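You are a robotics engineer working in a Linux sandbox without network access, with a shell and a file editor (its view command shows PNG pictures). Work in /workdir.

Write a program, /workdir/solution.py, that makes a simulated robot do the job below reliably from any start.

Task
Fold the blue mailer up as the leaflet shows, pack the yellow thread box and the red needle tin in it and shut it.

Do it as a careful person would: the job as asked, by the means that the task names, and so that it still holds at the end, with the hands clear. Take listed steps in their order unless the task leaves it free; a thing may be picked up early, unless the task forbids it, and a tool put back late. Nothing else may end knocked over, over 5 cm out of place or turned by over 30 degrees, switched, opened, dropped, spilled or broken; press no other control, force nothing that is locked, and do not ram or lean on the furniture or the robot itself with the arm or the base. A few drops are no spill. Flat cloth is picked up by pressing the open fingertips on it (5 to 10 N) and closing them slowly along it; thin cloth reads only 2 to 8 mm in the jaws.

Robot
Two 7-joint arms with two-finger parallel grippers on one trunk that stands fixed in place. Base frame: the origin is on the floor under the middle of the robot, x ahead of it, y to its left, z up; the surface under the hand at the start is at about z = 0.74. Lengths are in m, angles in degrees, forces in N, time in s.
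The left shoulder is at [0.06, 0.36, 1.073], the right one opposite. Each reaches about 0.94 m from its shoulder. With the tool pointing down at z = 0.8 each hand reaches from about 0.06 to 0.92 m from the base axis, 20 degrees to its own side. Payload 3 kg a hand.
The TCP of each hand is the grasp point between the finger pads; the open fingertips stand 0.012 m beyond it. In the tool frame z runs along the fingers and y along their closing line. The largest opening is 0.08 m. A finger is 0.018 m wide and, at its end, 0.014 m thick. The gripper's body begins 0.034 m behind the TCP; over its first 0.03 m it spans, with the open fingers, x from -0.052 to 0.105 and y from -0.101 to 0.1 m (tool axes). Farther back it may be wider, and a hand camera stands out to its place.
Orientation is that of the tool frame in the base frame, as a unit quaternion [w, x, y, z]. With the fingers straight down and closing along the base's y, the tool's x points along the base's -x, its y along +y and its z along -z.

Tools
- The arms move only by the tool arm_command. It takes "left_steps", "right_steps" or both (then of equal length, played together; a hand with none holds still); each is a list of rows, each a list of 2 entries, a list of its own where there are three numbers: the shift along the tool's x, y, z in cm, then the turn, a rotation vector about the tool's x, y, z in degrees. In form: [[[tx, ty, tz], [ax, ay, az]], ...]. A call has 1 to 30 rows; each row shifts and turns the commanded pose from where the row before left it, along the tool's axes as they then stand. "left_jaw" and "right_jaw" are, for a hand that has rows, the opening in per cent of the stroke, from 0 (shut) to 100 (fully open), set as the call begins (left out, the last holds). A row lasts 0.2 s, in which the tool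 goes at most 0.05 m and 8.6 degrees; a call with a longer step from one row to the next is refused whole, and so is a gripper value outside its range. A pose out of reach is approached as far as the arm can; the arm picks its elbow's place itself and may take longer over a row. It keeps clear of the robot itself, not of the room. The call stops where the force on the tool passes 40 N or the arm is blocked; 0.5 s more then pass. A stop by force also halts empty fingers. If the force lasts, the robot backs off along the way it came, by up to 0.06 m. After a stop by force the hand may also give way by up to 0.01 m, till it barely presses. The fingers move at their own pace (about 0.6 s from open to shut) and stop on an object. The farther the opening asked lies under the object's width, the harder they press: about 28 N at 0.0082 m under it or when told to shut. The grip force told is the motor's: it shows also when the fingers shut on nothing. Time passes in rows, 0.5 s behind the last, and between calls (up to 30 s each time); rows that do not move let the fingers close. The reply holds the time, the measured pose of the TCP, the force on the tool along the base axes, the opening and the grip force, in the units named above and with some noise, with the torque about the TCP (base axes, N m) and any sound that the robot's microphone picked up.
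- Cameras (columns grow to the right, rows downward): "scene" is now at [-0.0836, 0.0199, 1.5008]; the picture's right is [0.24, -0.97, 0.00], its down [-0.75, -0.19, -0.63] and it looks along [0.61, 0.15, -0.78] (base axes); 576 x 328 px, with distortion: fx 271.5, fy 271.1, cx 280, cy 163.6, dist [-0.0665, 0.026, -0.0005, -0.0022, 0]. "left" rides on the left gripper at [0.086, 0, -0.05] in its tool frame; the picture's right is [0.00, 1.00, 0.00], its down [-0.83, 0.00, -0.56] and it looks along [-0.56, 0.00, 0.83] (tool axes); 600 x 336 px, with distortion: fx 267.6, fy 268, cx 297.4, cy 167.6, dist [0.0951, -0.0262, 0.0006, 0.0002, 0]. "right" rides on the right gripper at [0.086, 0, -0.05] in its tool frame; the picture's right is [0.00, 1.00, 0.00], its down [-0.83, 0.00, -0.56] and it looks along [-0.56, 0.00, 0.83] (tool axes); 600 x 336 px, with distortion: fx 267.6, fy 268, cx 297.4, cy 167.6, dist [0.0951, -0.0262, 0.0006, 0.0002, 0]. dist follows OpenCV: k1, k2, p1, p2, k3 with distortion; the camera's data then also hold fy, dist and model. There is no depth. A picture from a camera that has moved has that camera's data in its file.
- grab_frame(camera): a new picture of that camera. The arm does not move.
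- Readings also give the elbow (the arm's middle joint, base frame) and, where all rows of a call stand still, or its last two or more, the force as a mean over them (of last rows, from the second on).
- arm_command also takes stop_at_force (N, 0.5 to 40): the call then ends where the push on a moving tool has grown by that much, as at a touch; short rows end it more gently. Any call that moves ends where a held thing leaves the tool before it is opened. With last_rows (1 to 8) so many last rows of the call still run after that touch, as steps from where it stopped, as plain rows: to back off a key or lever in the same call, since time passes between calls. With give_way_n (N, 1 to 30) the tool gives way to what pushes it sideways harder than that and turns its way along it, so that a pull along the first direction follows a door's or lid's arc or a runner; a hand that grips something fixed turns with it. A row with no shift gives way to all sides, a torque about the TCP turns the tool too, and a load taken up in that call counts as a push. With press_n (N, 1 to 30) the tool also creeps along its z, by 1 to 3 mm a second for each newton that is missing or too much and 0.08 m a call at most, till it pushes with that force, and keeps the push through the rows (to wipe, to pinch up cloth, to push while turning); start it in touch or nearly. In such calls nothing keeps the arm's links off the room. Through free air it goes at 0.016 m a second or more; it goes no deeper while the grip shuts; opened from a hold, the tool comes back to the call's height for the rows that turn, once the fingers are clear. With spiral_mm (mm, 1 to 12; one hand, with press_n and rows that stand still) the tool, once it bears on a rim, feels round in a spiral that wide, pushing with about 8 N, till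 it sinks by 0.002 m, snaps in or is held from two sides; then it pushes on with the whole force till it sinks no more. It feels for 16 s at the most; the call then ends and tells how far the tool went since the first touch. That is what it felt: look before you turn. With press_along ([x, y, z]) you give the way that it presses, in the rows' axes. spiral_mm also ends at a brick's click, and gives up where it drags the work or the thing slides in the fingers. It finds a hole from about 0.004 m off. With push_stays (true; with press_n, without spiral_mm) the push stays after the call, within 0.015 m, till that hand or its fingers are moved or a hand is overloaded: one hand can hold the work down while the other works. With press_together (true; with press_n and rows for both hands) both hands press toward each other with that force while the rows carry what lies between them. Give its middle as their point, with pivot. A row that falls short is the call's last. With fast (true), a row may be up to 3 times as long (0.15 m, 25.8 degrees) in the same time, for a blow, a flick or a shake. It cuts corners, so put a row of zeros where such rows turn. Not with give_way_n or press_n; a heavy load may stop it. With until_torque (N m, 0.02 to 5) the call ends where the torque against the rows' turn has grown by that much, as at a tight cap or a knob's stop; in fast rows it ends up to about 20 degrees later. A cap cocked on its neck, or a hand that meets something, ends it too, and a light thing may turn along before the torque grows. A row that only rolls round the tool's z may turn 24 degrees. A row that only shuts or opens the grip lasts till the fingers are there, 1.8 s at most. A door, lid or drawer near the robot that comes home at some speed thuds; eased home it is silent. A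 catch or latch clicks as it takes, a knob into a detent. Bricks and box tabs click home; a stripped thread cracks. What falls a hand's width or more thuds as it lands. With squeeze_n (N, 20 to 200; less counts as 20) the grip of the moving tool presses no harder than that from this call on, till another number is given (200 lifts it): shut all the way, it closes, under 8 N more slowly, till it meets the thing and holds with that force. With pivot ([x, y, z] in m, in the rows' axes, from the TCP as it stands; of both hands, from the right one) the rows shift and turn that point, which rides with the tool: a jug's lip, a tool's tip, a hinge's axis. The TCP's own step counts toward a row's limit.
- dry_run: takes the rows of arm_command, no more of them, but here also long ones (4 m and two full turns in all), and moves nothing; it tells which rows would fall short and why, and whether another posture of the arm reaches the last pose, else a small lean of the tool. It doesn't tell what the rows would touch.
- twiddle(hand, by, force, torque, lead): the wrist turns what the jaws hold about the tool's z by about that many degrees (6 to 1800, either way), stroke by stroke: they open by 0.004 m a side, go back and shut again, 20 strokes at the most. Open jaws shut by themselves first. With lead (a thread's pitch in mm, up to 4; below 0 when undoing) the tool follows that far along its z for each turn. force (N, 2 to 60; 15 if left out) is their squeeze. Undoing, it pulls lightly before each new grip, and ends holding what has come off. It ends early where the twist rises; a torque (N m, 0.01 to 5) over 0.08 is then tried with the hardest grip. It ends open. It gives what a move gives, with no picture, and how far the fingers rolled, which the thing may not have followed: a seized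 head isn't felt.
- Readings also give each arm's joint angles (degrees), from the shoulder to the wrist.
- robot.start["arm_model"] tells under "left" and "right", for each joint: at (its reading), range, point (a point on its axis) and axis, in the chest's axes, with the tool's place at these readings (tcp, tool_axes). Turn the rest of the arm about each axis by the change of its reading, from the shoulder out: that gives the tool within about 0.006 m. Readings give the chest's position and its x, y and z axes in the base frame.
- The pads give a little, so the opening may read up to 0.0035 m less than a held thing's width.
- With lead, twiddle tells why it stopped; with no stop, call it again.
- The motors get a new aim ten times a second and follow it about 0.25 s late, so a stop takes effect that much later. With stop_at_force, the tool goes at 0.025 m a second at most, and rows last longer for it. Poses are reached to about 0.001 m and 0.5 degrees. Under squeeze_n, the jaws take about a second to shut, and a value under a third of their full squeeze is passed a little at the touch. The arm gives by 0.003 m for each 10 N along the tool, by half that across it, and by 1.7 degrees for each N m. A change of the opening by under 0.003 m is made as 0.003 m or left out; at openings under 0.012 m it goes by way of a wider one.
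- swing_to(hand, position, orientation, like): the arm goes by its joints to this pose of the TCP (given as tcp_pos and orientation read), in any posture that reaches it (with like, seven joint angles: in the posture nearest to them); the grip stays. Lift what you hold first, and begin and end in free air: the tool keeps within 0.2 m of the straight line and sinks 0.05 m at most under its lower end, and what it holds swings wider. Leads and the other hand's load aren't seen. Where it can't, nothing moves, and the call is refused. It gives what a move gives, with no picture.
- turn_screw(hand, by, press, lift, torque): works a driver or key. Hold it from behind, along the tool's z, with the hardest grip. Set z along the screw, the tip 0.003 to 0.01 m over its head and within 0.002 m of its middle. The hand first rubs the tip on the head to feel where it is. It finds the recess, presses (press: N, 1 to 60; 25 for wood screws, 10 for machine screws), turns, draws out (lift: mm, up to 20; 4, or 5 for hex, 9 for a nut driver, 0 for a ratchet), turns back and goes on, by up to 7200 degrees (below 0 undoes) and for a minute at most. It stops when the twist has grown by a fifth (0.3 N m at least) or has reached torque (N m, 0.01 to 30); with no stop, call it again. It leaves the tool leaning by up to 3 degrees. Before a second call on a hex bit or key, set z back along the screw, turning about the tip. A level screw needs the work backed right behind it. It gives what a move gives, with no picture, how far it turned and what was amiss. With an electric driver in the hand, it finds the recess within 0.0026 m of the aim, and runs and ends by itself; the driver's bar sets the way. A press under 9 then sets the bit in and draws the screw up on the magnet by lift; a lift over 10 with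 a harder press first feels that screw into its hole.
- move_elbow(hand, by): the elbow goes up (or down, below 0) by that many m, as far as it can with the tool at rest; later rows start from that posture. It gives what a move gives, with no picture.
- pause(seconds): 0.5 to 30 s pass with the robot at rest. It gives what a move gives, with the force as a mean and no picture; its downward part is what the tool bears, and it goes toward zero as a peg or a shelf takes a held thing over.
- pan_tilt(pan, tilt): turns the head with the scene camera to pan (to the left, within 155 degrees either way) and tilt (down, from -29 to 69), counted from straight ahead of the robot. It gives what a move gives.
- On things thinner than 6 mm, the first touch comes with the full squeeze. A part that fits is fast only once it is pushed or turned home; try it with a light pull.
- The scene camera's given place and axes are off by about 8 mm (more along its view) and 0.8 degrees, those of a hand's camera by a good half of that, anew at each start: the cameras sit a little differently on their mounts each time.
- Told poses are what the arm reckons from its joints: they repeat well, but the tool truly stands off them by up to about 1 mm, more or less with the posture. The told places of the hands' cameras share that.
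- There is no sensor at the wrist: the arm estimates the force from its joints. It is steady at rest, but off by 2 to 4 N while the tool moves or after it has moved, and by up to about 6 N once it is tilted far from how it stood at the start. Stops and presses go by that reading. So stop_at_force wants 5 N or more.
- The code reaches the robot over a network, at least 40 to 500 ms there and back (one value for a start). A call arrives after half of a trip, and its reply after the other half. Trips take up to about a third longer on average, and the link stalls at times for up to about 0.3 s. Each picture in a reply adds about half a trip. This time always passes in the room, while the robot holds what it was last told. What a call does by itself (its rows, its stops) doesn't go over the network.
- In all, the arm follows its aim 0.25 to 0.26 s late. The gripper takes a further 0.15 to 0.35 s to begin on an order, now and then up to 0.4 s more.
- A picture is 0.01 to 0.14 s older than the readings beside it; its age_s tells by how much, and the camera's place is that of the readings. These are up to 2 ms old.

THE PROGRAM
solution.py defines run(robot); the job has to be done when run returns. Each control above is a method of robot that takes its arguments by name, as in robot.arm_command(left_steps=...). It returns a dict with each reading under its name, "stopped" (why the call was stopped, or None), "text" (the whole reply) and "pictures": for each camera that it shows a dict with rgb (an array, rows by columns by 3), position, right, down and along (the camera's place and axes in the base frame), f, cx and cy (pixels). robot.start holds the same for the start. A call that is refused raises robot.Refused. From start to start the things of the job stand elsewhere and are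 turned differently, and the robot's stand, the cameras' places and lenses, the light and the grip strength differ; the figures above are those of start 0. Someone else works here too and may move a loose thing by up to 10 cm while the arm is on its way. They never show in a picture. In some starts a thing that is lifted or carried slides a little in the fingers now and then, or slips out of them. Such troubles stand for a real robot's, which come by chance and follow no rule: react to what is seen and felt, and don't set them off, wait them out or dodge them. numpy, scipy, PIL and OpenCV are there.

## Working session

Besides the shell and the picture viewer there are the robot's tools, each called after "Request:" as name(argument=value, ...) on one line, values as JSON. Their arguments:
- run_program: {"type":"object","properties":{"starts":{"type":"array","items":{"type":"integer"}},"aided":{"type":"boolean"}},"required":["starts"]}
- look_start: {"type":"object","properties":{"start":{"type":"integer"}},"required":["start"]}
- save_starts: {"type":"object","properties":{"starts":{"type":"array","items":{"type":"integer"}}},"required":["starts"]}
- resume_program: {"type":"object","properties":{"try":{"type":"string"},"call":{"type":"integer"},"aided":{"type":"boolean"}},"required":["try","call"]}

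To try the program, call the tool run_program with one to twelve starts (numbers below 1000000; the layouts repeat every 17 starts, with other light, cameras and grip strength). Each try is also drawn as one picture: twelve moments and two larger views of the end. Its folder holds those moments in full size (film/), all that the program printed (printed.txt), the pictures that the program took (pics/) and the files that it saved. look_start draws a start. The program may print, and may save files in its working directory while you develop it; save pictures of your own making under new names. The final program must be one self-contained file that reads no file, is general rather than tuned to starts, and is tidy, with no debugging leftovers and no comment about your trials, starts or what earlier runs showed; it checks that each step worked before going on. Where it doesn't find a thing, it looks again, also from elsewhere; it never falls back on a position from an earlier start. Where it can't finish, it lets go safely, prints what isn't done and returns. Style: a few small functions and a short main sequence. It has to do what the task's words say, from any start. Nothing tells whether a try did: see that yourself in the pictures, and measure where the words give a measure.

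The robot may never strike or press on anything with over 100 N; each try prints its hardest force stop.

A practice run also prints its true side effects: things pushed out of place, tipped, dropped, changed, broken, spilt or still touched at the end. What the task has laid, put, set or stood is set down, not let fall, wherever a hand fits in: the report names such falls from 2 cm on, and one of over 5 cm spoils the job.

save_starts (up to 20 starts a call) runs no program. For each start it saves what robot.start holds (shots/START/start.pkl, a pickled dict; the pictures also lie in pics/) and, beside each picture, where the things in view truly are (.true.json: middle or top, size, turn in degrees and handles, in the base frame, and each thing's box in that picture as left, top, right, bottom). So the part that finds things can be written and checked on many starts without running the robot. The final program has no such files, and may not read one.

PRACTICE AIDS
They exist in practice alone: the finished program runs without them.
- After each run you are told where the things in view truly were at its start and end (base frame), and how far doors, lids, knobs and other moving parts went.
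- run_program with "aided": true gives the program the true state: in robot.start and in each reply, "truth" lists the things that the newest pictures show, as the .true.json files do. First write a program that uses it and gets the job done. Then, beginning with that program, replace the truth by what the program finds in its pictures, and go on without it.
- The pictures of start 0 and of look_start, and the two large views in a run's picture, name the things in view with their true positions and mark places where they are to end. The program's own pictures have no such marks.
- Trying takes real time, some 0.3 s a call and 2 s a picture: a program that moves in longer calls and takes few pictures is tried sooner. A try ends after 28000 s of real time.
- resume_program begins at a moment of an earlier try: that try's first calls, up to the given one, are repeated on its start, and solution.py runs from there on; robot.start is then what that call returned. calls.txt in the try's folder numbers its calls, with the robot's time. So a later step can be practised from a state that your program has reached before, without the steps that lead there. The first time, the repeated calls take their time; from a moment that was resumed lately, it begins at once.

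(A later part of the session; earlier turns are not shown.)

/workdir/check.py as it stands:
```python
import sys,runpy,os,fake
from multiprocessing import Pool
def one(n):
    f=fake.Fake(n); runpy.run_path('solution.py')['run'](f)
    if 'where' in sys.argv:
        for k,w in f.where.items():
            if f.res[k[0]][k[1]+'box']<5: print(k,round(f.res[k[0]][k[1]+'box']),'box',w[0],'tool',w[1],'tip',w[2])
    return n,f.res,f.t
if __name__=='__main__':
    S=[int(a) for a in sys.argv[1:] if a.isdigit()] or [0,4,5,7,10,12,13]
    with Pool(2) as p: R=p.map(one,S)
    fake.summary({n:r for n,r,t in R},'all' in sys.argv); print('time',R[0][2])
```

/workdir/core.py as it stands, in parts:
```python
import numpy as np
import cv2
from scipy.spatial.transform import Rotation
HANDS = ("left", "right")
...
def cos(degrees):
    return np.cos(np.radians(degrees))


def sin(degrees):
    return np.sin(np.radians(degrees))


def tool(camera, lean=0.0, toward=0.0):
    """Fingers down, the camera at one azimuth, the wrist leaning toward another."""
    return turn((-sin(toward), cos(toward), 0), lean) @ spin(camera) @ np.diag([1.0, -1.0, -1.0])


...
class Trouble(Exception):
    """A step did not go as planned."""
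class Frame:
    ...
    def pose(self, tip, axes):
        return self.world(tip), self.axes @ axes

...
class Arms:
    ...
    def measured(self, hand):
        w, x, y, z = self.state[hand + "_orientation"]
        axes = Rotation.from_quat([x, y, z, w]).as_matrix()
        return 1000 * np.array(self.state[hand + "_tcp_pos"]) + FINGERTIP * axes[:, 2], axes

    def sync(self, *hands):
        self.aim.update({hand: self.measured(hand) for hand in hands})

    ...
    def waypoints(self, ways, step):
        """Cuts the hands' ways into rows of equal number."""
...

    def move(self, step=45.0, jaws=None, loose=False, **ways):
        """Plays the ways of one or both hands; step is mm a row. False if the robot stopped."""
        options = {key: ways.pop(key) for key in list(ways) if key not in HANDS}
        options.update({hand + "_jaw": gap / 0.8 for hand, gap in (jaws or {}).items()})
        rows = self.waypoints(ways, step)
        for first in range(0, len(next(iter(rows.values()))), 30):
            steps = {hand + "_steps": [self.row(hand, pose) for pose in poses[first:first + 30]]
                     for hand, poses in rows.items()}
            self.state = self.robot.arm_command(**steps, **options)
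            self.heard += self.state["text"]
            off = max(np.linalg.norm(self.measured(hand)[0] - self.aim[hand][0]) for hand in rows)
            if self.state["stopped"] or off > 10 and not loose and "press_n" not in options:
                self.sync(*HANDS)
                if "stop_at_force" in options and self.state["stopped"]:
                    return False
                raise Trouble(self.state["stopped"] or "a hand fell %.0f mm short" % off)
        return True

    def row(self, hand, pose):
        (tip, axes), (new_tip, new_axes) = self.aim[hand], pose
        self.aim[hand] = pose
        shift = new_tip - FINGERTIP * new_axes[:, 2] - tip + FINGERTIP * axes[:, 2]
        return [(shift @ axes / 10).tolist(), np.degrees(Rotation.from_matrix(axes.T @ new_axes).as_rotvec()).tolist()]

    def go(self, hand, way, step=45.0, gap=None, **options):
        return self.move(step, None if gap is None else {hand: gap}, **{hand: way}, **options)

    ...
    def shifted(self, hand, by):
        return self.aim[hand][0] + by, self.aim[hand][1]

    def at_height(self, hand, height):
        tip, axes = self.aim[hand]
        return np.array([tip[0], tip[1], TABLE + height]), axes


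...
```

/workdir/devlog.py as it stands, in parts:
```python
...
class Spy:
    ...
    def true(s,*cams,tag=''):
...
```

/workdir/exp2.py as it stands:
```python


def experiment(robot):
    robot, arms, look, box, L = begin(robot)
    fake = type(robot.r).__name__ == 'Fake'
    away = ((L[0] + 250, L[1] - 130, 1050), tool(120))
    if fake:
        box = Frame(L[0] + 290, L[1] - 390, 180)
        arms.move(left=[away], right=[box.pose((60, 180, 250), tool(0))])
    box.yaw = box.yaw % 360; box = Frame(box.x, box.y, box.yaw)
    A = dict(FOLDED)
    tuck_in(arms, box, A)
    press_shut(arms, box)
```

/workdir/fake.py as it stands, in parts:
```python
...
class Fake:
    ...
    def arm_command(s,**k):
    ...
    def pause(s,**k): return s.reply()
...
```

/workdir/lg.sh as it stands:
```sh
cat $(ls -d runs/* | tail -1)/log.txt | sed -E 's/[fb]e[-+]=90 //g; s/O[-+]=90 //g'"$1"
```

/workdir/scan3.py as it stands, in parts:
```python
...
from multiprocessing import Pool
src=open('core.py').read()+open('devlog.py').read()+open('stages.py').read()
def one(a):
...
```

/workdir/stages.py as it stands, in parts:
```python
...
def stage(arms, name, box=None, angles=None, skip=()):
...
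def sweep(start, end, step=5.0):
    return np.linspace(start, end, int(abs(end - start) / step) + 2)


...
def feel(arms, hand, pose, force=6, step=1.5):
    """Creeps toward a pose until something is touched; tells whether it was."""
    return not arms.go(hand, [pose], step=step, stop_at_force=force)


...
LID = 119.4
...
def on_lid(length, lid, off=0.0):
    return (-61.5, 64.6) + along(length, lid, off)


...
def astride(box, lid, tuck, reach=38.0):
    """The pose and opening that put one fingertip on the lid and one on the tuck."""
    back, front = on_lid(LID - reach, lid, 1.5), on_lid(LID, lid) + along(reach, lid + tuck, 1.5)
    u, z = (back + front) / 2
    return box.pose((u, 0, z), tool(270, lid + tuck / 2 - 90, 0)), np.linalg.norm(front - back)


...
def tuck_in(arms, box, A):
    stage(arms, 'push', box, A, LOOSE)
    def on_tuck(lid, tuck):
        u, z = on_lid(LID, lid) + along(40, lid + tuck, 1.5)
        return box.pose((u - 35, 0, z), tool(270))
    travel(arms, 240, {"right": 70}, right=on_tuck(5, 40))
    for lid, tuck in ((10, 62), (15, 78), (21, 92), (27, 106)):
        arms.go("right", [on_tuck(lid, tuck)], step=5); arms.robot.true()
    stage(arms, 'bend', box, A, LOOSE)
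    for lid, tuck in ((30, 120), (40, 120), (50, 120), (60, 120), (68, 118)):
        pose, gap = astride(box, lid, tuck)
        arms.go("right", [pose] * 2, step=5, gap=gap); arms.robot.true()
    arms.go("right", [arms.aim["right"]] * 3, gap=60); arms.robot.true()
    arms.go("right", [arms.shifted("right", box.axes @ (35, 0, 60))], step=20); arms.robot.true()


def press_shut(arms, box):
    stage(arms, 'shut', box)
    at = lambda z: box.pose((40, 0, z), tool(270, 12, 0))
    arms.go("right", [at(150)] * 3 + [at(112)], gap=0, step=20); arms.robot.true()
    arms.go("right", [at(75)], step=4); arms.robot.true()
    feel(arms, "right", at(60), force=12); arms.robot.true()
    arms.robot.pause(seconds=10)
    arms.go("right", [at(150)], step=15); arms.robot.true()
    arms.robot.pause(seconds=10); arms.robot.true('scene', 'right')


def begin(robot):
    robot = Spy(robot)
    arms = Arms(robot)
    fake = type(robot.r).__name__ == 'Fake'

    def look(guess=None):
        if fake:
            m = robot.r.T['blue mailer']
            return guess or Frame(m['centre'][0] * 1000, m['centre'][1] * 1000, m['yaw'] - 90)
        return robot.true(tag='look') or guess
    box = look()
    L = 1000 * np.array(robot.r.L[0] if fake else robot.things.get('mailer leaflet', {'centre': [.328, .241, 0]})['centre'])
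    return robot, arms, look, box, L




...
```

```bash
cd /workdir && sh lg.sh '; s/[TIW][-+]=[0-9]+ ?//g'
```

```text
  1 TRUE look [ 608. -107.    1.] dyaw -90 tilt 0 F=90 B=91 Lid=7 Tuck=61 
== push
  2  565s R -59.5,0.3,213.1 f-1,0,-1 g70.3 
  3  567s R -38.4,0.3,196.3 f-2,2,0 g70.2 
  4 TRUE  [0. 0. 1.] dyaw 0 tilt 0 F=90 B=91 Lid=10 Tuck=65 
  5  569s R -26.0,0.2,180.8 f-1,-1,1 g70.2 
  6 TRUE  [0. 0. 1.] dyaw 0 tilt 0 F=90 B=91 Lid=15 Tuck=75 
  7  570s R -16.5,0.3,163.0 f-4,-0,3 g70.3 
  8 TRUE  [0. 0. 1.] dyaw 0 tilt 0 F=90 B=91 Lid=21 Tuck=91 
  9  572s R -12.4,0.3,146.2 f-2,-0,4 g70.5 
 10 TRUE  [0. 0. 1.] dyaw 0 tilt 0 F=90 B=91 Lid=26 Tuck=107 
== bend
 11  574s R -2.3,0.1,137.8 f-1,-1,4 g41.5 
 12 TRUE  [0. 0. 1.] dyaw 0 tilt 0 F=90 B=91 Lid=26 Tuck=120 
 13  576s R 9.8,-0.5,125.4 f-3,1,5 g41.4 
 14 TRUE  [1. 0. 1.] dyaw 0 tilt 0 F=90 B=91 Lid=37 Tuck=121 
 15  578s R 18.3,-0.2,112.1 f-1,2,2 g41.3 
 16 TRUE  [0. 0. 1.] dyaw 0 tilt 0 F=90 B=91 Lid=47 Tuck=122 
 17  579s R 25.1,-0.1,97.6 f-0,0,3 g41.3 
 18 TRUE  [0. 0. 1.] dyaw 0 tilt 0 F=90 B=91 Lid=57 Tuck=122 
 19  581s R 29.2,0.1,84.8 f2,2,3 g41.7 
 20 TRUE  [0. 0. 1.] dyaw 0 tilt 0 F=90 B=91 Lid=66 Tuck=120 
 21  583s R 29.8,0.1,85.5 f3,2,1 g60.3 
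 22 TRUE  [0. 0. 1.] dyaw 0 tilt 0 F=90 B=91 Lid=60 Tuck=111 
 23  585s R 64.6,-0.5,144.3 f1,2,-1 g59.7 
 24 TRUE  [22.  0.  1.] dyaw 0 tilt 0 F=90 B=91 Lid=34 Tuck=72 
== shut
 25  587s R 47.7,5.3,136.8 f-1,2,1 g33.8 STOP row 8 (right hand): passed its limit at 58 N 
TROUBLE stopped in row 8 (right hand): the force on the tool passed its limit at 58 N (the readings are from after the stop); the commanded pose is now the measured one
```

```bash
cd /workdir && python3 - <<'E'
s=open('stages.py').read()
a=s.index("    for lid, tuck in ((30, 120)"); b=s.index('def begin')
s=s[:a]+'''    pose, gap = astride(box, 30, 119)
    arms.go("right", [pose] * 2, step=5, gap=gap); arms.robot.true()
    arms.go("right", [astride(box, lid, 119)[0] for lid in sweep(30, 68, 4)], step=7); arms.robot.true()
    def on_top(lid, lean):
        u, z = on_lid(LID - 38, lid, 1.5)
        return box.pose((u + gap / 2 * cos(lean), 0, z - gap / 2 * sin(lean)), tool(270, lean, 0))
    arms.go("right", [on_top(71, 29), on_top(74, 21)], step=4); arms.robot.true()
    arms.go("left", [arms.shifted("left", box.axes @ (-60, 0, 60))])
    stage(arms, 'shut', box)
    arms.go("right", [on_top(78, 10)], step=4); arms.robot.true()
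    arms.go("right", [on_top(85, 3)], step=4); arms.robot.true()
    feel(arms, "right", on_top(96, 3), force=15); arms.robot.true()
    arms.robot.pause(seconds=15)
    arms.go("right", [arms.at_height("right", 150)], step=15); arms.robot.true()
    arms.robot.pause(seconds=20); arms.robot.true('scene', 'right')


'''+s[b:]
open('stages.py','w').write(s)
for f in ('exp.py','exp2.py'):
    s=open(f).read().replace("    press_shut(arms, box)\n","")
    open(f,'w').write(s)
E
cat core.py devlog.py stages.py exp.py > solution.py; OMP_NUM_THREADS=1 python3 check.py 8 | tail -4; cat core.py devlog.py stages.py exp2.py > solution.py
```

```text
push           hands=13(s8)
bend           hands=16(s8)
shut          
time 183.99999999999997
```

Request:
resume_program(try="061_start8", call=287, aided=true)

```text
start 8: the program ran to its end; ended at 576 s after 13 calls; force stops 0; side effects: mend box lid is still touched; mend box flap is still touched; picture: runs/063_start8/film.png
truly, at the start (base frame, m): blue mailer middle [0.589, -0.159, 0.741], turned 85.0 degrees; yellow thread box middle [0.545, 0.286, 0.754], turned 113.0 degrees; blue mailer inside top [0.585, -0.159, 0.743], turned 85.0 degrees; red needle tin middle [0.626, 0.325, 0.753], turned 120.0 degrees; mailer leaflet middle [0.328, 0.241, 0.873], turned 93.0 degrees; blue mailer front wall middle [0.681, -0.166, 0.741], turned to 0.0 degrees (shut 90.0, open 0.0); blue mailer back wall middle [0.496, -0.152, 0.741], turned to -0.0 degrees (shut 90.0, open 0.0); blue mailer left outer wall middle [0.578, -0.289, 0.741], turned to 0.0 degrees (shut 90.0, open 0.0); blue mailer left front ear middle [0.67, -0.288, 0.741], turned to -0.0 degrees (shut 90.0, open 0.0); blue mailer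 right outer wall middle [0.599, -0.029, 0.741], turned to 0.0 degrees (shut 90.0, open 0.0); blue mailer left wall top middle [0.576, -0.323, 0.741], turned to 0.0 degrees (shut 90.0, open 0.0); blue mailer left back ear middle [0.488, -0.274, 0.741], turned to 0.0 degrees (shut 90.0, open 0.0); posting tray middle [0.586, 0.305, 0.746], turned 116.0 degrees; blue mailer right front ear middle [0.69, -0.044, 0.741], turned to -0.0 degrees (shut 90.0, open 0.0); blue mailer right back ear middle [0.507, -0.03, 0.741], turned to 0.0 degrees (shut 90.0, open 0.0); blue mailer right wall top middle [0.602, 0.005, 0.741], turned to 0.0 degrees (shut 90.0, open 0.0)
truly, at the end (base frame, m): blue mailer middle [0.608, -0.11, 0.741], turned 0.0 degrees; blue mailer tuck flap middle [0.608, -0.137, 0.867], turned to 123.4 degrees (shut 90.0, open 0.0); blue mailer back wall middle [0.608, -0.049, 0.773], turned to 91.2 degrees (shut 90.0, open 0.0); blue mailer lid middle [0.608, -0.09, 0.849], turned to 40.2 degrees (shut 90.0, open 0.0); blue mailer left lid wing middle [0.521, -0.108, 0.835], turned to 90.0 degrees (shut 90.0, open 0.0); blue mailer front wall middle [0.608, -0.172, 0.773], turned to 89.8 degrees (shut 90.0, open 0.0); blue mailer left wall top middle [0.513, -0.111, 0.805], turned to 81.4 degrees (shut 90.0, open 0.0); blue mailer right wall top middle [0.703, -0.11, 0.805], turned to 89.4 degrees (shut 90.0, open 0.0); blue mailer right inner wall middle [0.7, -0.11, 0.774], turned to 89.9 degrees (shut 90.0, open 0.0); blue mailer left outer wall middle [0.51, -0.111, 0.773], turned to 89.6 degrees (shut 90.0, open 0.0); blue mailer right outer wall middle [0.707, -0.11, 0.773], turned to 89.6 degrees (shut 90.0, open 0.0); blue mailer right front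 ear middle [0.703, -0.144, 0.772], turned to 89.5 degrees (shut 90.0, open 0.0); brush tray middle [0.365, -0.077, 0.576], turned 90.0 degrees; posting tray middle [0.586, 0.305, 0.746], turned 116.0 degrees; mailer leaflet middle [0.324, 0.247, 0.873], turned 92.0 degrees; carrier tray middle [0.36, 0.175, 0.583], turned 90.0 degrees
truly, parts that move: blue mailer front wall turns from 90 (shut) to 0 (open) degrees: 0 at the start, 0 to 89.8 on the way, 89.8 at the end; blue mailer back wall turns from 90 (shut) to 0 (open) degrees: -0 at the start, -0 to 91.2 on the way, 91.2 at the end; blue mailer left outer wall turns from 90 (shut) to 0 (open) degrees: 0 at the start, 0 to 89.6 on the way, 89.6 at the end; blue mailer left front ear turns from 90 (shut) to 0 (open) degrees: -0 at the start, -0 to -0 on the way, -0 at the end; blue mailer right outer wall turns from 90 (shut) to 0 (open) degrees: 0 at the start, 0 to 89.6 on the way, 89.6 at the end; blue mailer left wall top turns from 90 (shut) to 0 (open) degrees: 0 at the start, 0 to 81.4 on the way, 81.4 at the end; blue mailer left back ear turns from 90 (shut) to 0 (open) degrees: 0 at the start, 0 to 0 on the way, 0 at the end; blue mailer right front ear turns from 90 (shut) to 0 (open) degrees: -0 at the start, -0 to 89.5 on the way, 89.5 at the end
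```

```bash
cd /workdir && sh lg.sh '; s/[TIW][-+]=[0-9]+ ?//g'
```

```text
  1 TRUE look [ 608. -107.    1.] dyaw -90 tilt 0 F=90 B=91 Lid=7 Tuck=61 
== push
  2  565s R -59.2,-0.4,213.5 f-1,0,-1 g70.3 
  3  567s R -38.8,0.1,196.2 f-1,0,0 g70.3 
  4 TRUE  [0. 0. 1.] dyaw 0 tilt 0 F=90 B=91 Lid=9 Tuck=66 
  5  569s R -25.6,0.0,180.5 f-2,-1,0 g70.3 
  6 TRUE  [0. 0. 1.] dyaw 0 tilt 0 F=90 B=91 Lid=14 Tuck=76 
  7  570s R -16.4,0.2,163.1 f-3,-1,3 g70.3 
  8 TRUE  [0. 0. 1.] dyaw 0 tilt 0 F=90 B=91 Lid=20 Tuck=92 
  9  572s R -12.0,0.2,147.2 f-3,-1,4 g70.5 
 10 TRUE  [0. 0. 1.] dyaw 0 tilt 0 F=90 B=91 Lid=26 Tuck=105 
== bend
 11  574s R -2.0,0.1,138.7 f-2,0,4 g42.6 
 12 TRUE  [0. 0. 1.] dyaw 0 tilt 0 F=90 B=91 Lid=26 Tuck=118 
 13  576s R 14.6,0.1,119.2 f-3,1,1 g45.1 STOP row 6 (right hand): the held thing left the tool
TROUBLE stopped in row 6 (right hand): the held thing left the tool; the commanded pose is now the measured one
```

```bash
cd /workdir && python3 - <<'E'
s=open('core.py').read()
a=s.index('    def move(self'); b=s.index('    def row(self')
s=s[:a]+'''    def move(self, step=45.0, jaws=None, loose=False, holding=False, **ways):
        """Plays the ways of one or both hands; step is mm a row. False if a stop that was asked for came."""
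        options = {key: ways.pop(key) for key in list(ways) if key not in HANDS}
        options.update({hand + "_jaw": gap / 0.8 for hand, gap in (jaws or {}).items()})
        rows, first = self.waypoints(ways, step), 0
        while first < len(next(iter(rows.values()))):
            steps = {hand + "_steps": [self.row(hand, pose) for pose in poses[first:first + 30]]
                     for hand, poses in rows.items()}
            self.state = self.robot.arm_command(**steps, **options)
            self.heard += self.state.get("heard") or ""
            stopped = self.state["stopped"]
            off = max(np.linalg.norm(self.measured(hand)[0] - self.aim[hand][0]) for hand in rows)
            if stopped:
                self.sync(*HANDS)
            if stopped and "left the tool" in stopped and not holding:
                first += max(1, int(re.search(r"row (\\d+)", stopped)[1]) - 1)
            elif stopped and "stop_at_force" in options:
                return False
            elif stopped or off > 14 and not loose and "press_n" not in options:
                self.sync(*HANDS)
                raise Trouble(stopped or "a hand fell %.0f mm short" % off)
            else:
                first += 30
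        return True

'''+s[b:]
s=s.replace("import numpy as np\n","import re\n\nimport numpy as np\n",1)
open('core.py','w').write(s)
s=open('stages.py').read()
s=s.replace("sweep(30, 68, 4)], step=7)","sweep(30, 68, 4)], step=7, gap=gap)")
open('stages.py','w').write(s)
E
cat core.py devlog.py stages.py exp2.py > solution.py
```

```text
(no output)
```

Request:
resume_program(try="061_start8", call=287, aided=true)

```text
start 8: the program ran to its end; ended at 627 s after 31 calls; force stops 0; side effects: none; picture: runs/064_start8/film.png
truly, at the start (base frame, m): blue mailer middle [0.589, -0.159, 0.741], turned 85.0 degrees; yellow thread box middle [0.545, 0.286, 0.754], turned 113.0 degrees; blue mailer inside top [0.585, -0.159, 0.743], turned 85.0 degrees; red needle tin middle [0.626, 0.325, 0.753], turned 120.0 degrees; mailer leaflet middle [0.328, 0.241, 0.873], turned 93.0 degrees; blue mailer front wall middle [0.681, -0.166, 0.741], turned to 0.0 degrees (shut 90.0, open 0.0); blue mailer back wall middle [0.496, -0.152, 0.741], turned to -0.0 degrees (shut 90.0, open 0.0); blue mailer left outer wall middle [0.578, -0.289, 0.741], turned to 0.0 degrees (shut 90.0, open 0.0); blue mailer left front ear middle [0.67, -0.288, 0.741], turned to -0.0 degrees (shut 90.0, open 0.0); blue mailer right outer wall middle [0.599, -0.029, 0.741], turned to 0.0 degrees (shut 90.0, open 0.0); blue mailer left wall top middle [0.576, -0.323, 0.741], turned to 0.0 degrees (shut 90.0, open 0.0); blue mailer left back ear middle [0.488, -0.274, 0.741], turned to 0.0 degrees (shut 90.0, open 0.0); posting tray middle [0.586, 0.305, 0.746], turned 116.0 degrees; blue mailer right front ear middle [0.69, -0.044, 0.741], turned to -0.0 degrees (shut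 90.0, open 0.0); blue mailer right back ear middle [0.507, -0.03, 0.741], turned to 0.0 degrees (shut 90.0, open 0.0); blue mailer right wall top middle [0.602, 0.005, 0.741], turned to 0.0 degrees (shut 90.0, open 0.0)
truly, at the end (base frame, m): blue mailer middle [0.608, -0.107, 0.741], turned 0.0 degrees; blue mailer lid middle [0.608, -0.106, 0.802], turned to 91.4 degrees (shut 90.0, open 0.0); blue mailer back wall middle [0.608, -0.045, 0.773], turned to 90.8 degrees (shut 90.0, open 0.0); blue mailer front wall middle [0.608, -0.168, 0.773], turned to 89.4 degrees (shut 90.0, open 0.0); blue mailer tuck flap middle [0.608, -0.165, 0.772], turned to 88.1 degrees (shut 90.0, open 0.0); blue mailer left wall top middle [0.513, -0.106, 0.805], turned to 81.4 degrees (shut 90.0, open 0.0); blue mailer right wall top middle [0.703, -0.107, 0.805], turned to 89.4 degrees (shut 90.0, open 0.0); blue mailer right lid wing middle [0.696, -0.106, 0.779], turned to 89.1 degrees (shut 90.0, open 0.0); blue mailer right front ear middle [0.703, -0.141, 0.772], turned to 89.5 degrees (shut 90.0, open 0.0); blue mailer right inner wall middle [0.7, -0.107, 0.774], turned to 89.9 degrees (shut 90.0, open 0.0); blue mailer left outer wall middle [0.51, -0.106, 0.773], turned to 89.6 degrees (shut 90.0, open 0.0); blue mailer right outer wall middle [0.707, -0.107, 0.773], turned to 89.6 degrees (shut 90.0, open 0.0); posting tray middle [0.586, 0.305, 0.746], turned 116.0 degrees; mailer leaflet middle [0.324, 0.247, 0.873], turned 92.0 degrees; brush tray middle [0.365, -0.077, 0.576], turned 90.0 degrees; carrier tray middle [0.36, 0.175, 0.583], turned 90.0 degrees
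truly, parts that move: blue mailer front wall turns from 90 (shut) to 0 (open) degrees: 0 at the start, 0 to 89.8 on the way, 89.4 at the end; blue mailer back wall turns from 90 (shut) to 0 (open) degrees: -0 at the start, -0 to 91.2 on the way, 90.8 at the end; blue mailer left outer wall turns from 90 (shut) to 0 (open) degrees: 0 at the start, 0 to 89.6 on the way, 89.6 at the end; blue mailer left front ear turns from 90 (shut) to 0 (open) degrees: -0 at the start, -0 to -0 on the way, -0 at the end; blue mailer right outer wall turns from 90 (shut) to 0 (open) degrees: 0 at the start, 0 to 89.6 on the way, 89.6 at the end; blue mailer left wall top turns from 90 (shut) to 0 (open) degrees: 0 at the start, 0 to 81.4 on the way, 81.4 at the end; blue mailer left back ear turns from 90 (shut) to 0 (open) degrees: 0 at the start, 0 to 0 on the way, 0 at the end; blue mailer right front ear turns from 90 (shut) to 0 (open) degrees: -0 at the start, -0 to 89.5 on the way, 89.5 at the end
```

```bash
cd /workdir && sh lg.sh '; s/[TIW][-+]=[0-9]+ ?//g'
```

```text
  1 TRUE look [ 608. -107.    1.] dyaw -90 tilt 0 F=90 B=91 Lid=7 Tuck=61 
== push
  2  565s R -58.9,-0.4,213.2 f-1,0,-1 g70.3 
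  3  567s R -38.3,0.3,196.8 f-2,1,-0 g70.2 
  4 TRUE  [1. 0. 1.] dyaw 0 tilt 0 F=90 B=91 Lid=10 Tuck=65 
  5  569s R -25.9,0.2,180.7 f-2,-2,1 g70.2 
  6 TRUE  [1. 0. 1.] dyaw 0 tilt 0 F=90 B=91 Lid=14 Tuck=76 
  7  570s R -16.4,0.3,163.2 f-3,-1,3 g70.3 
  8 TRUE  [1. 0. 1.] dyaw 0 tilt 0 F=90 B=91 Lid=20 Tuck=92 
  9  572s R -12.3,0.4,146.6 f-2,-0,4 g70.5 
 10 TRUE  [1. 0. 1.] dyaw 0 tilt 0 F=90 B=91 Lid=26 Tuck=107 
== bend
 11  574s R -2.1,0.1,138.1 f-1,-1,4 g42.4 
 12 TRUE  [1. 0. 1.] dyaw 0 tilt 0 F=90 B=91 Lid=26 Tuck=119 
 13  576s R 13.9,-0.1,122.4 f-1,0,5 g32.7 STOP row 5 (right hand): the held thing left the tool
 14  578s R 29.6,-0.6,83.0 f0,0,1 g41.8 
 15 TRUE  [ 2. -1.  1.] dyaw 0 tilt 0 F=90 B=91 Lid=66 Tuck=124 
 16  580s R 35.7,-0.2,81.1 f2,-0,3 g42.4 
 17 TRUE  [ 2. -1.  1.] dyaw 0 tilt 0 F=90 B=91 Lid=72 Tuck=112 
 18  581s L -128.1,-2.3,111.7 f-0,1,1 g80.0 
== shut
 19  582s R 38.1,-0.0,79.6 f0,0,2 g41.3 STOP row 3 (right hand): the held thing left the tool
 20  583s R 38.2,-0.1,79.7 f-0,1,-0 g41.3 
 21 TRUE  [-1. -0.  1.] dyaw 0 tilt 0 F=90 B=91 Lid=77 Tuck=100 
 22  585s R 39.9,0.2,73.1 f1,1,2 g41.1 
 23 TRUE  [0. 0. 1.] dyaw 0 tilt 0 F=90 B=91 Lid=83 Tuck=96 
 24  588s R 40.0,0.3,61.7 f3,-2,12 g40.8 
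 25 TRUE  [0. 0. 1.] dyaw 0 tilt 0 F=89 B=91 Lid=91 Tuck=88 
 27  606s R 40.3,-0.5,149.0 f-1,1,-1 g41.1 
 28 TRUE  [0. 0. 1.] dyaw 0 tilt 0 F=89 B=91 Lid=91 Tuck=88 
 31 TRUE  [0. 0. 1.] dyaw 0 tilt 0 F=89 B=91 Lid=91 Tuck=88 
```

View /workdir/runs/064_start8/film.png

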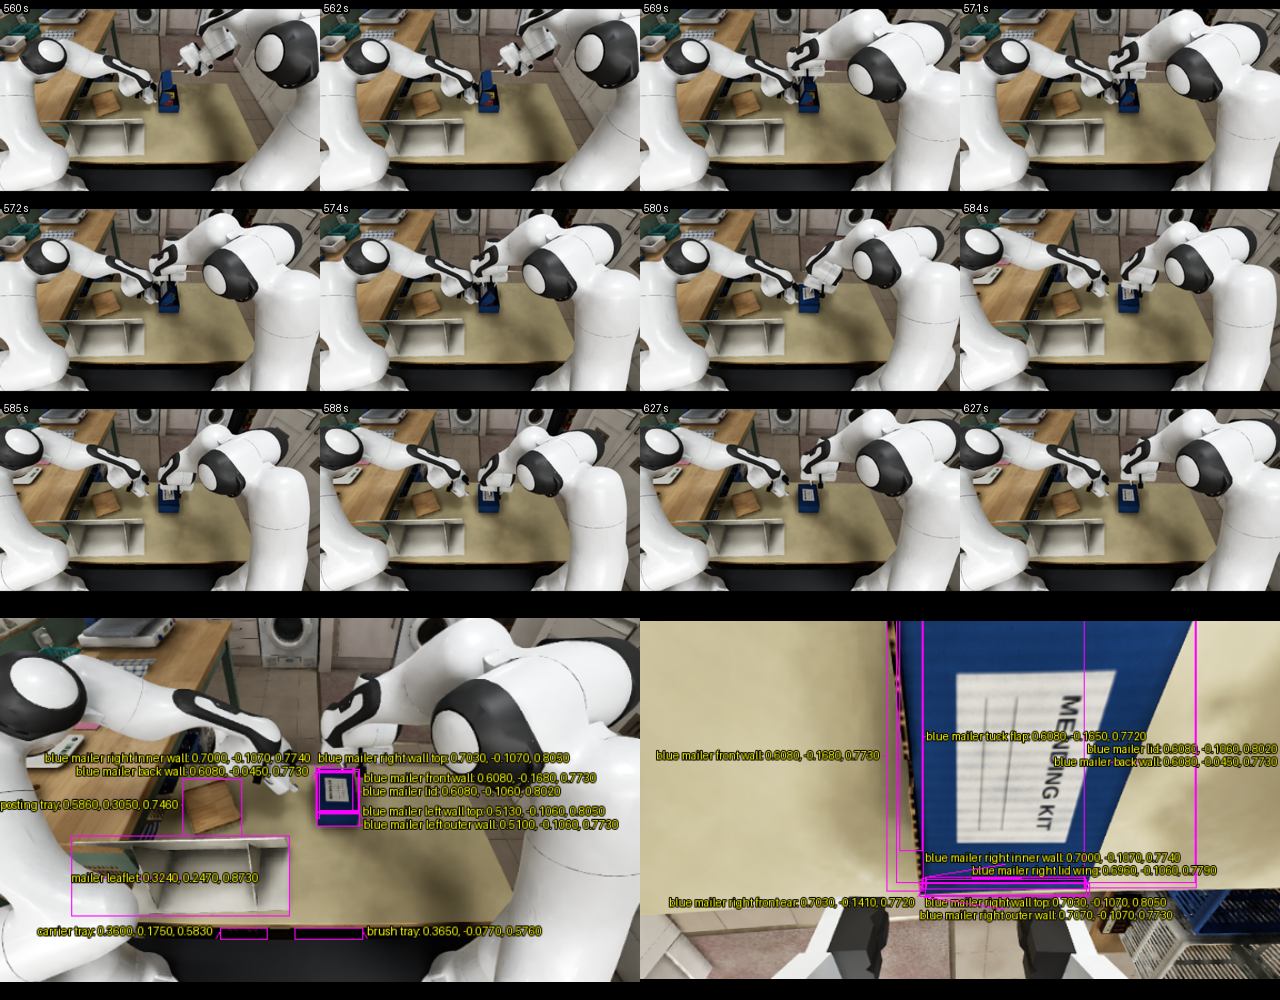

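```bash
cd /workdir; cp stages.py stages_v4.py; cp exp.py exp_close.py; cat runs/027*/log.txt | cut -c1-170; sed -n '/^def run/,$p' runs/027*/solution.py
```

```text
  1 TRUE look [ 589. -159.    1.] dyaw -5 tilt 0 
== front
  2    3s R 100.5,-149.6,219.5 f2,1,-1 g80.0 
  3    6s L -44.8,50.3,12.3 f0,-0,2 g80.0 
  4    9s L -43.4,50.5,6.1 f-6,6,21 g80.0 
  5   12s L -43.3,50.3,6.1 f-5,5,20 g80.0 R 145.4,-44.5,7.4 f1,1,1 g0.0 
  6   14s L -43.2,50.2,6.1 f-5,5,19 g80.0 R 144.8,-44.2,1.0 f1,0,0 g0.0 STOP row 7 (right hand): changed by as much as was asked
  7   16s L -43.5,50.0,6.1 f-5,5,20 g80.0 R 137.7,-46.1,1.4 f3,-1,-1 g0.0 STOP row 8 (right hand): changed by as much as was asked
edge [ 62.2 -45.    1. ]
  8   18s L -43.4,50.0,6.4 f-5,5,20 g80.0 R 136.7,-45.7,1.3 f11,-3,-1 g0.0 
  9   21s L -43.6,49.9,6.4 f-6,5,20 g80.0 R 115.9,-46.2,47.8 f9,-3,2 g0.0 
 10 TRUE  [-0.8 -2.1  1. ] dyaw 0 tilt 0 F=48
 11   23s L -43.4,49.7,6.4 f-5,4,19 g80.0 R 147.4,-43.7,7.8 f-0,1,-1 g0.0 
 12 TRUE  [-0.8 -2.1  1. ] dyaw 0 tilt 0 F=20
 13   28s L -43.6,49.5,6.4 f-5,4,19 g80.0 R 51.7,-44.4,48.0 f3,2,3 g0.0 
 14 TRUE  [-0.8 -2.1  1. ] dyaw -1 tilt 0 F=117
 15   29s L -43.5,49.5,6.4 f-5,4,19 g80.0 R 105.6,-44.5,80.3 f-0,-0,-1 g0.0 
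 16 TRUE  [-0.8 -2.1  1. ] dyaw 0 tilt 0 F=58
 17   31s L -43.7,49.6,6.3 f-5,4,21 g80.0 R 74.1,-54.3,32.1 f0,0,-1 g80.0 
 18   34s L -43.5,49.5,6.3 f-5,4,21 g80.0 R 61.5,-53.9,32.6 f2,2,1 g2.9 
 19   35s L -44.0,50.7,41.0 f0,-0,-1 g80.0 
 20 TRUE  [-0.8 -2.1  2. ] dyaw 0 tilt 0 F=89
== slide
 21   37s L -34.5,268.6,309.6 f0,-3,-0 g80.0 
 22   39s R 166.1,-30.0,32.1 f-3,2,2 g2.9 
== back
 23 TRUE  [ 0. -2.  1.] dyaw 0 tilt 0 F=89
 24   42s L -170.1,60.1,12.6 f-0,-1,1 g80.0 
 25   44s L -170.5,59.9,5.9 f-6,4,20 g80.0 
 26   47s L -170.5,59.7,5.9 f-7,4,21 g80.0 R 47.7,-54.7,94.8 f7,1,1 g2.9 
 27 TRUE  [-7. -3. 40.] dyaw 0 tilt 24 F=68 B=11 Lid=12
 28   50s L -170.5,59.6,5.9 f-6,4,20 g80.0 R -17.8,-54.6,150.2 f6,-0,2 g2.9 
 29 TRUE  [-39.  -3.  63.] dyaw 0 tilt 68 F=24 B=64 Lid=4
 30   53s L -170.5,59.6,5.9 f-6,4,20 g80.0 R -103.4,-54.1,149.9 f4,3,2 g2.9 
 31 TRUE  [-80.  -3.  61.] dyaw 0 tilt 107 F=-8 B=106
 32   54s L -170.5,60.1,40.7 f-3,0,-3 g80.0 R -102.0,-55.1,151.2 f6,-0,3 g3.0 
 33   56s L -111.5,259.7,311.4 f1,-2,-1 g80.0 R -102.8,-55.0,151.3 f1,0,6 g2.9 
 34 TRUE  [-83.  -4.  61.] dyaw -1 tilt 103 F=-5 B=103 fe+=-7
 35   59s R -156.0,-54.2,124.9 f-0,2,6 g2.9 
 36 TRUE  [-103.   -3.   50.] dyaw 0 tilt 128 F=-8 B=128 fe+=-7
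 37   62s R -177.8,-54.5,105.7 f-2,1,12 g2.9 
 38 TRUE  [-110.   -3.   44.] dyaw 0 tilt 140 F=-8 B=138 Lid=3 fe+=-7 O-=-2 O+=-2
 40 TRUE  [-110.   -3.   44.] dyaw 0 tilt 140 F=-8 B=138 Lid=3 fe+=-7 O-=-2 O+=-2
 41   81s R -61.1,-54.8,155.3 f0,1,1 g2.9 
 42 TRUE  [-62.  -3.  63.] dyaw 0 tilt 89 B=89 fe+=-7
 43   84s R 0.5,-54.4,139.2 f-0,0,3 g2.9 
 44 TRUE  [-31.  -3.  55.] dyaw 0 tilt 60 F=30 B=67 fe+=-7
 45   86s R 44.5,-54.7,92.7 f1,1,1 g2.9 
 46 TRUE  [-10.  -3.  32.] dyaw 0 tilt 29 F=60 B=66 fe+=-7
 47   88s R 60.5,-54.2,32.0 f2,-1,5 g2.9 
 48 TRUE  [-2. -3.  1.] dyaw 0 tilt 0 F=89 B=67 fe+=-7
def run(robot):
    robot, arms, look, box, L = begin(robot)
    stage(arms, 'front', box)
    raise_front(arms, box)
    arms.go('left', [arms.at_height('left', 60), ((620, L[1] - 50, 1050), tool(120))], step=40)
    box = look(box)
    A = {'front': 78}
    stage(arms, 'carry', box)
    goal = Frame(L[0] + 215, L[1] - 370, 145)
    away = Frame(L[0] + 260, L[1] - 440, box.yaw)
    carry(arms, box, [away] + [Frame(away.x, away.y, a) for a in sweep(box.yaw, goal.yaw, 7)] + [goal], 90)
    box = look(goal)
    stage(arms, 'back', box, A, ('base', 'back', 'lid', 'tuck'))
    arms.go('right', [box.pose((-250, 50, 130), tool(180))])
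    raise_back(arms, box)
    arms.go('left', [arms.shifted('left', box.axes @ (8, 0, 25)), box.pose((50, 0, 110), tool(0, 20, 0)), box.pose((70, -100, 130), tool(-60, 20, -60))], step=30)
    box = look(box)
    A.update(back=78, lid=0, tuck=4, front=90)
    stage(arms, 'hold', box, A)
    arms.go('right', [box.pose((-150, 250, 150), tool(180))])
    hold_front(arms, box, 1)
    box = look(box)
    fold_ears(arms, box, 1, A)
    box = look(box)
    roll_side(arms, box, 1, A)


def run(robot):
    robot, arms, look, box, L = begin(robot)
    stage(arms, 'front', box)
    arms.go('right', [box.pose((100, -150, 220), tool(270))])
    if not raise_front(arms, box) and type(robot.r).__name__ != 'Fake': return
    robot.true()
    stage(arms, 'slide', box)
    away = ((L[0] + 250, L[1] - 130, 1050), tool(120))
    arms.go('left', [arms.shifted('left', box.axes @ (0, 130, 110)), away])
    out = Frame(690, L[1] - 390, 0)
    slide(arms, box, out)
    box = out
    stage(arms, 'back', box)
    robot.true()
    raise_back(arms, box, away)
```

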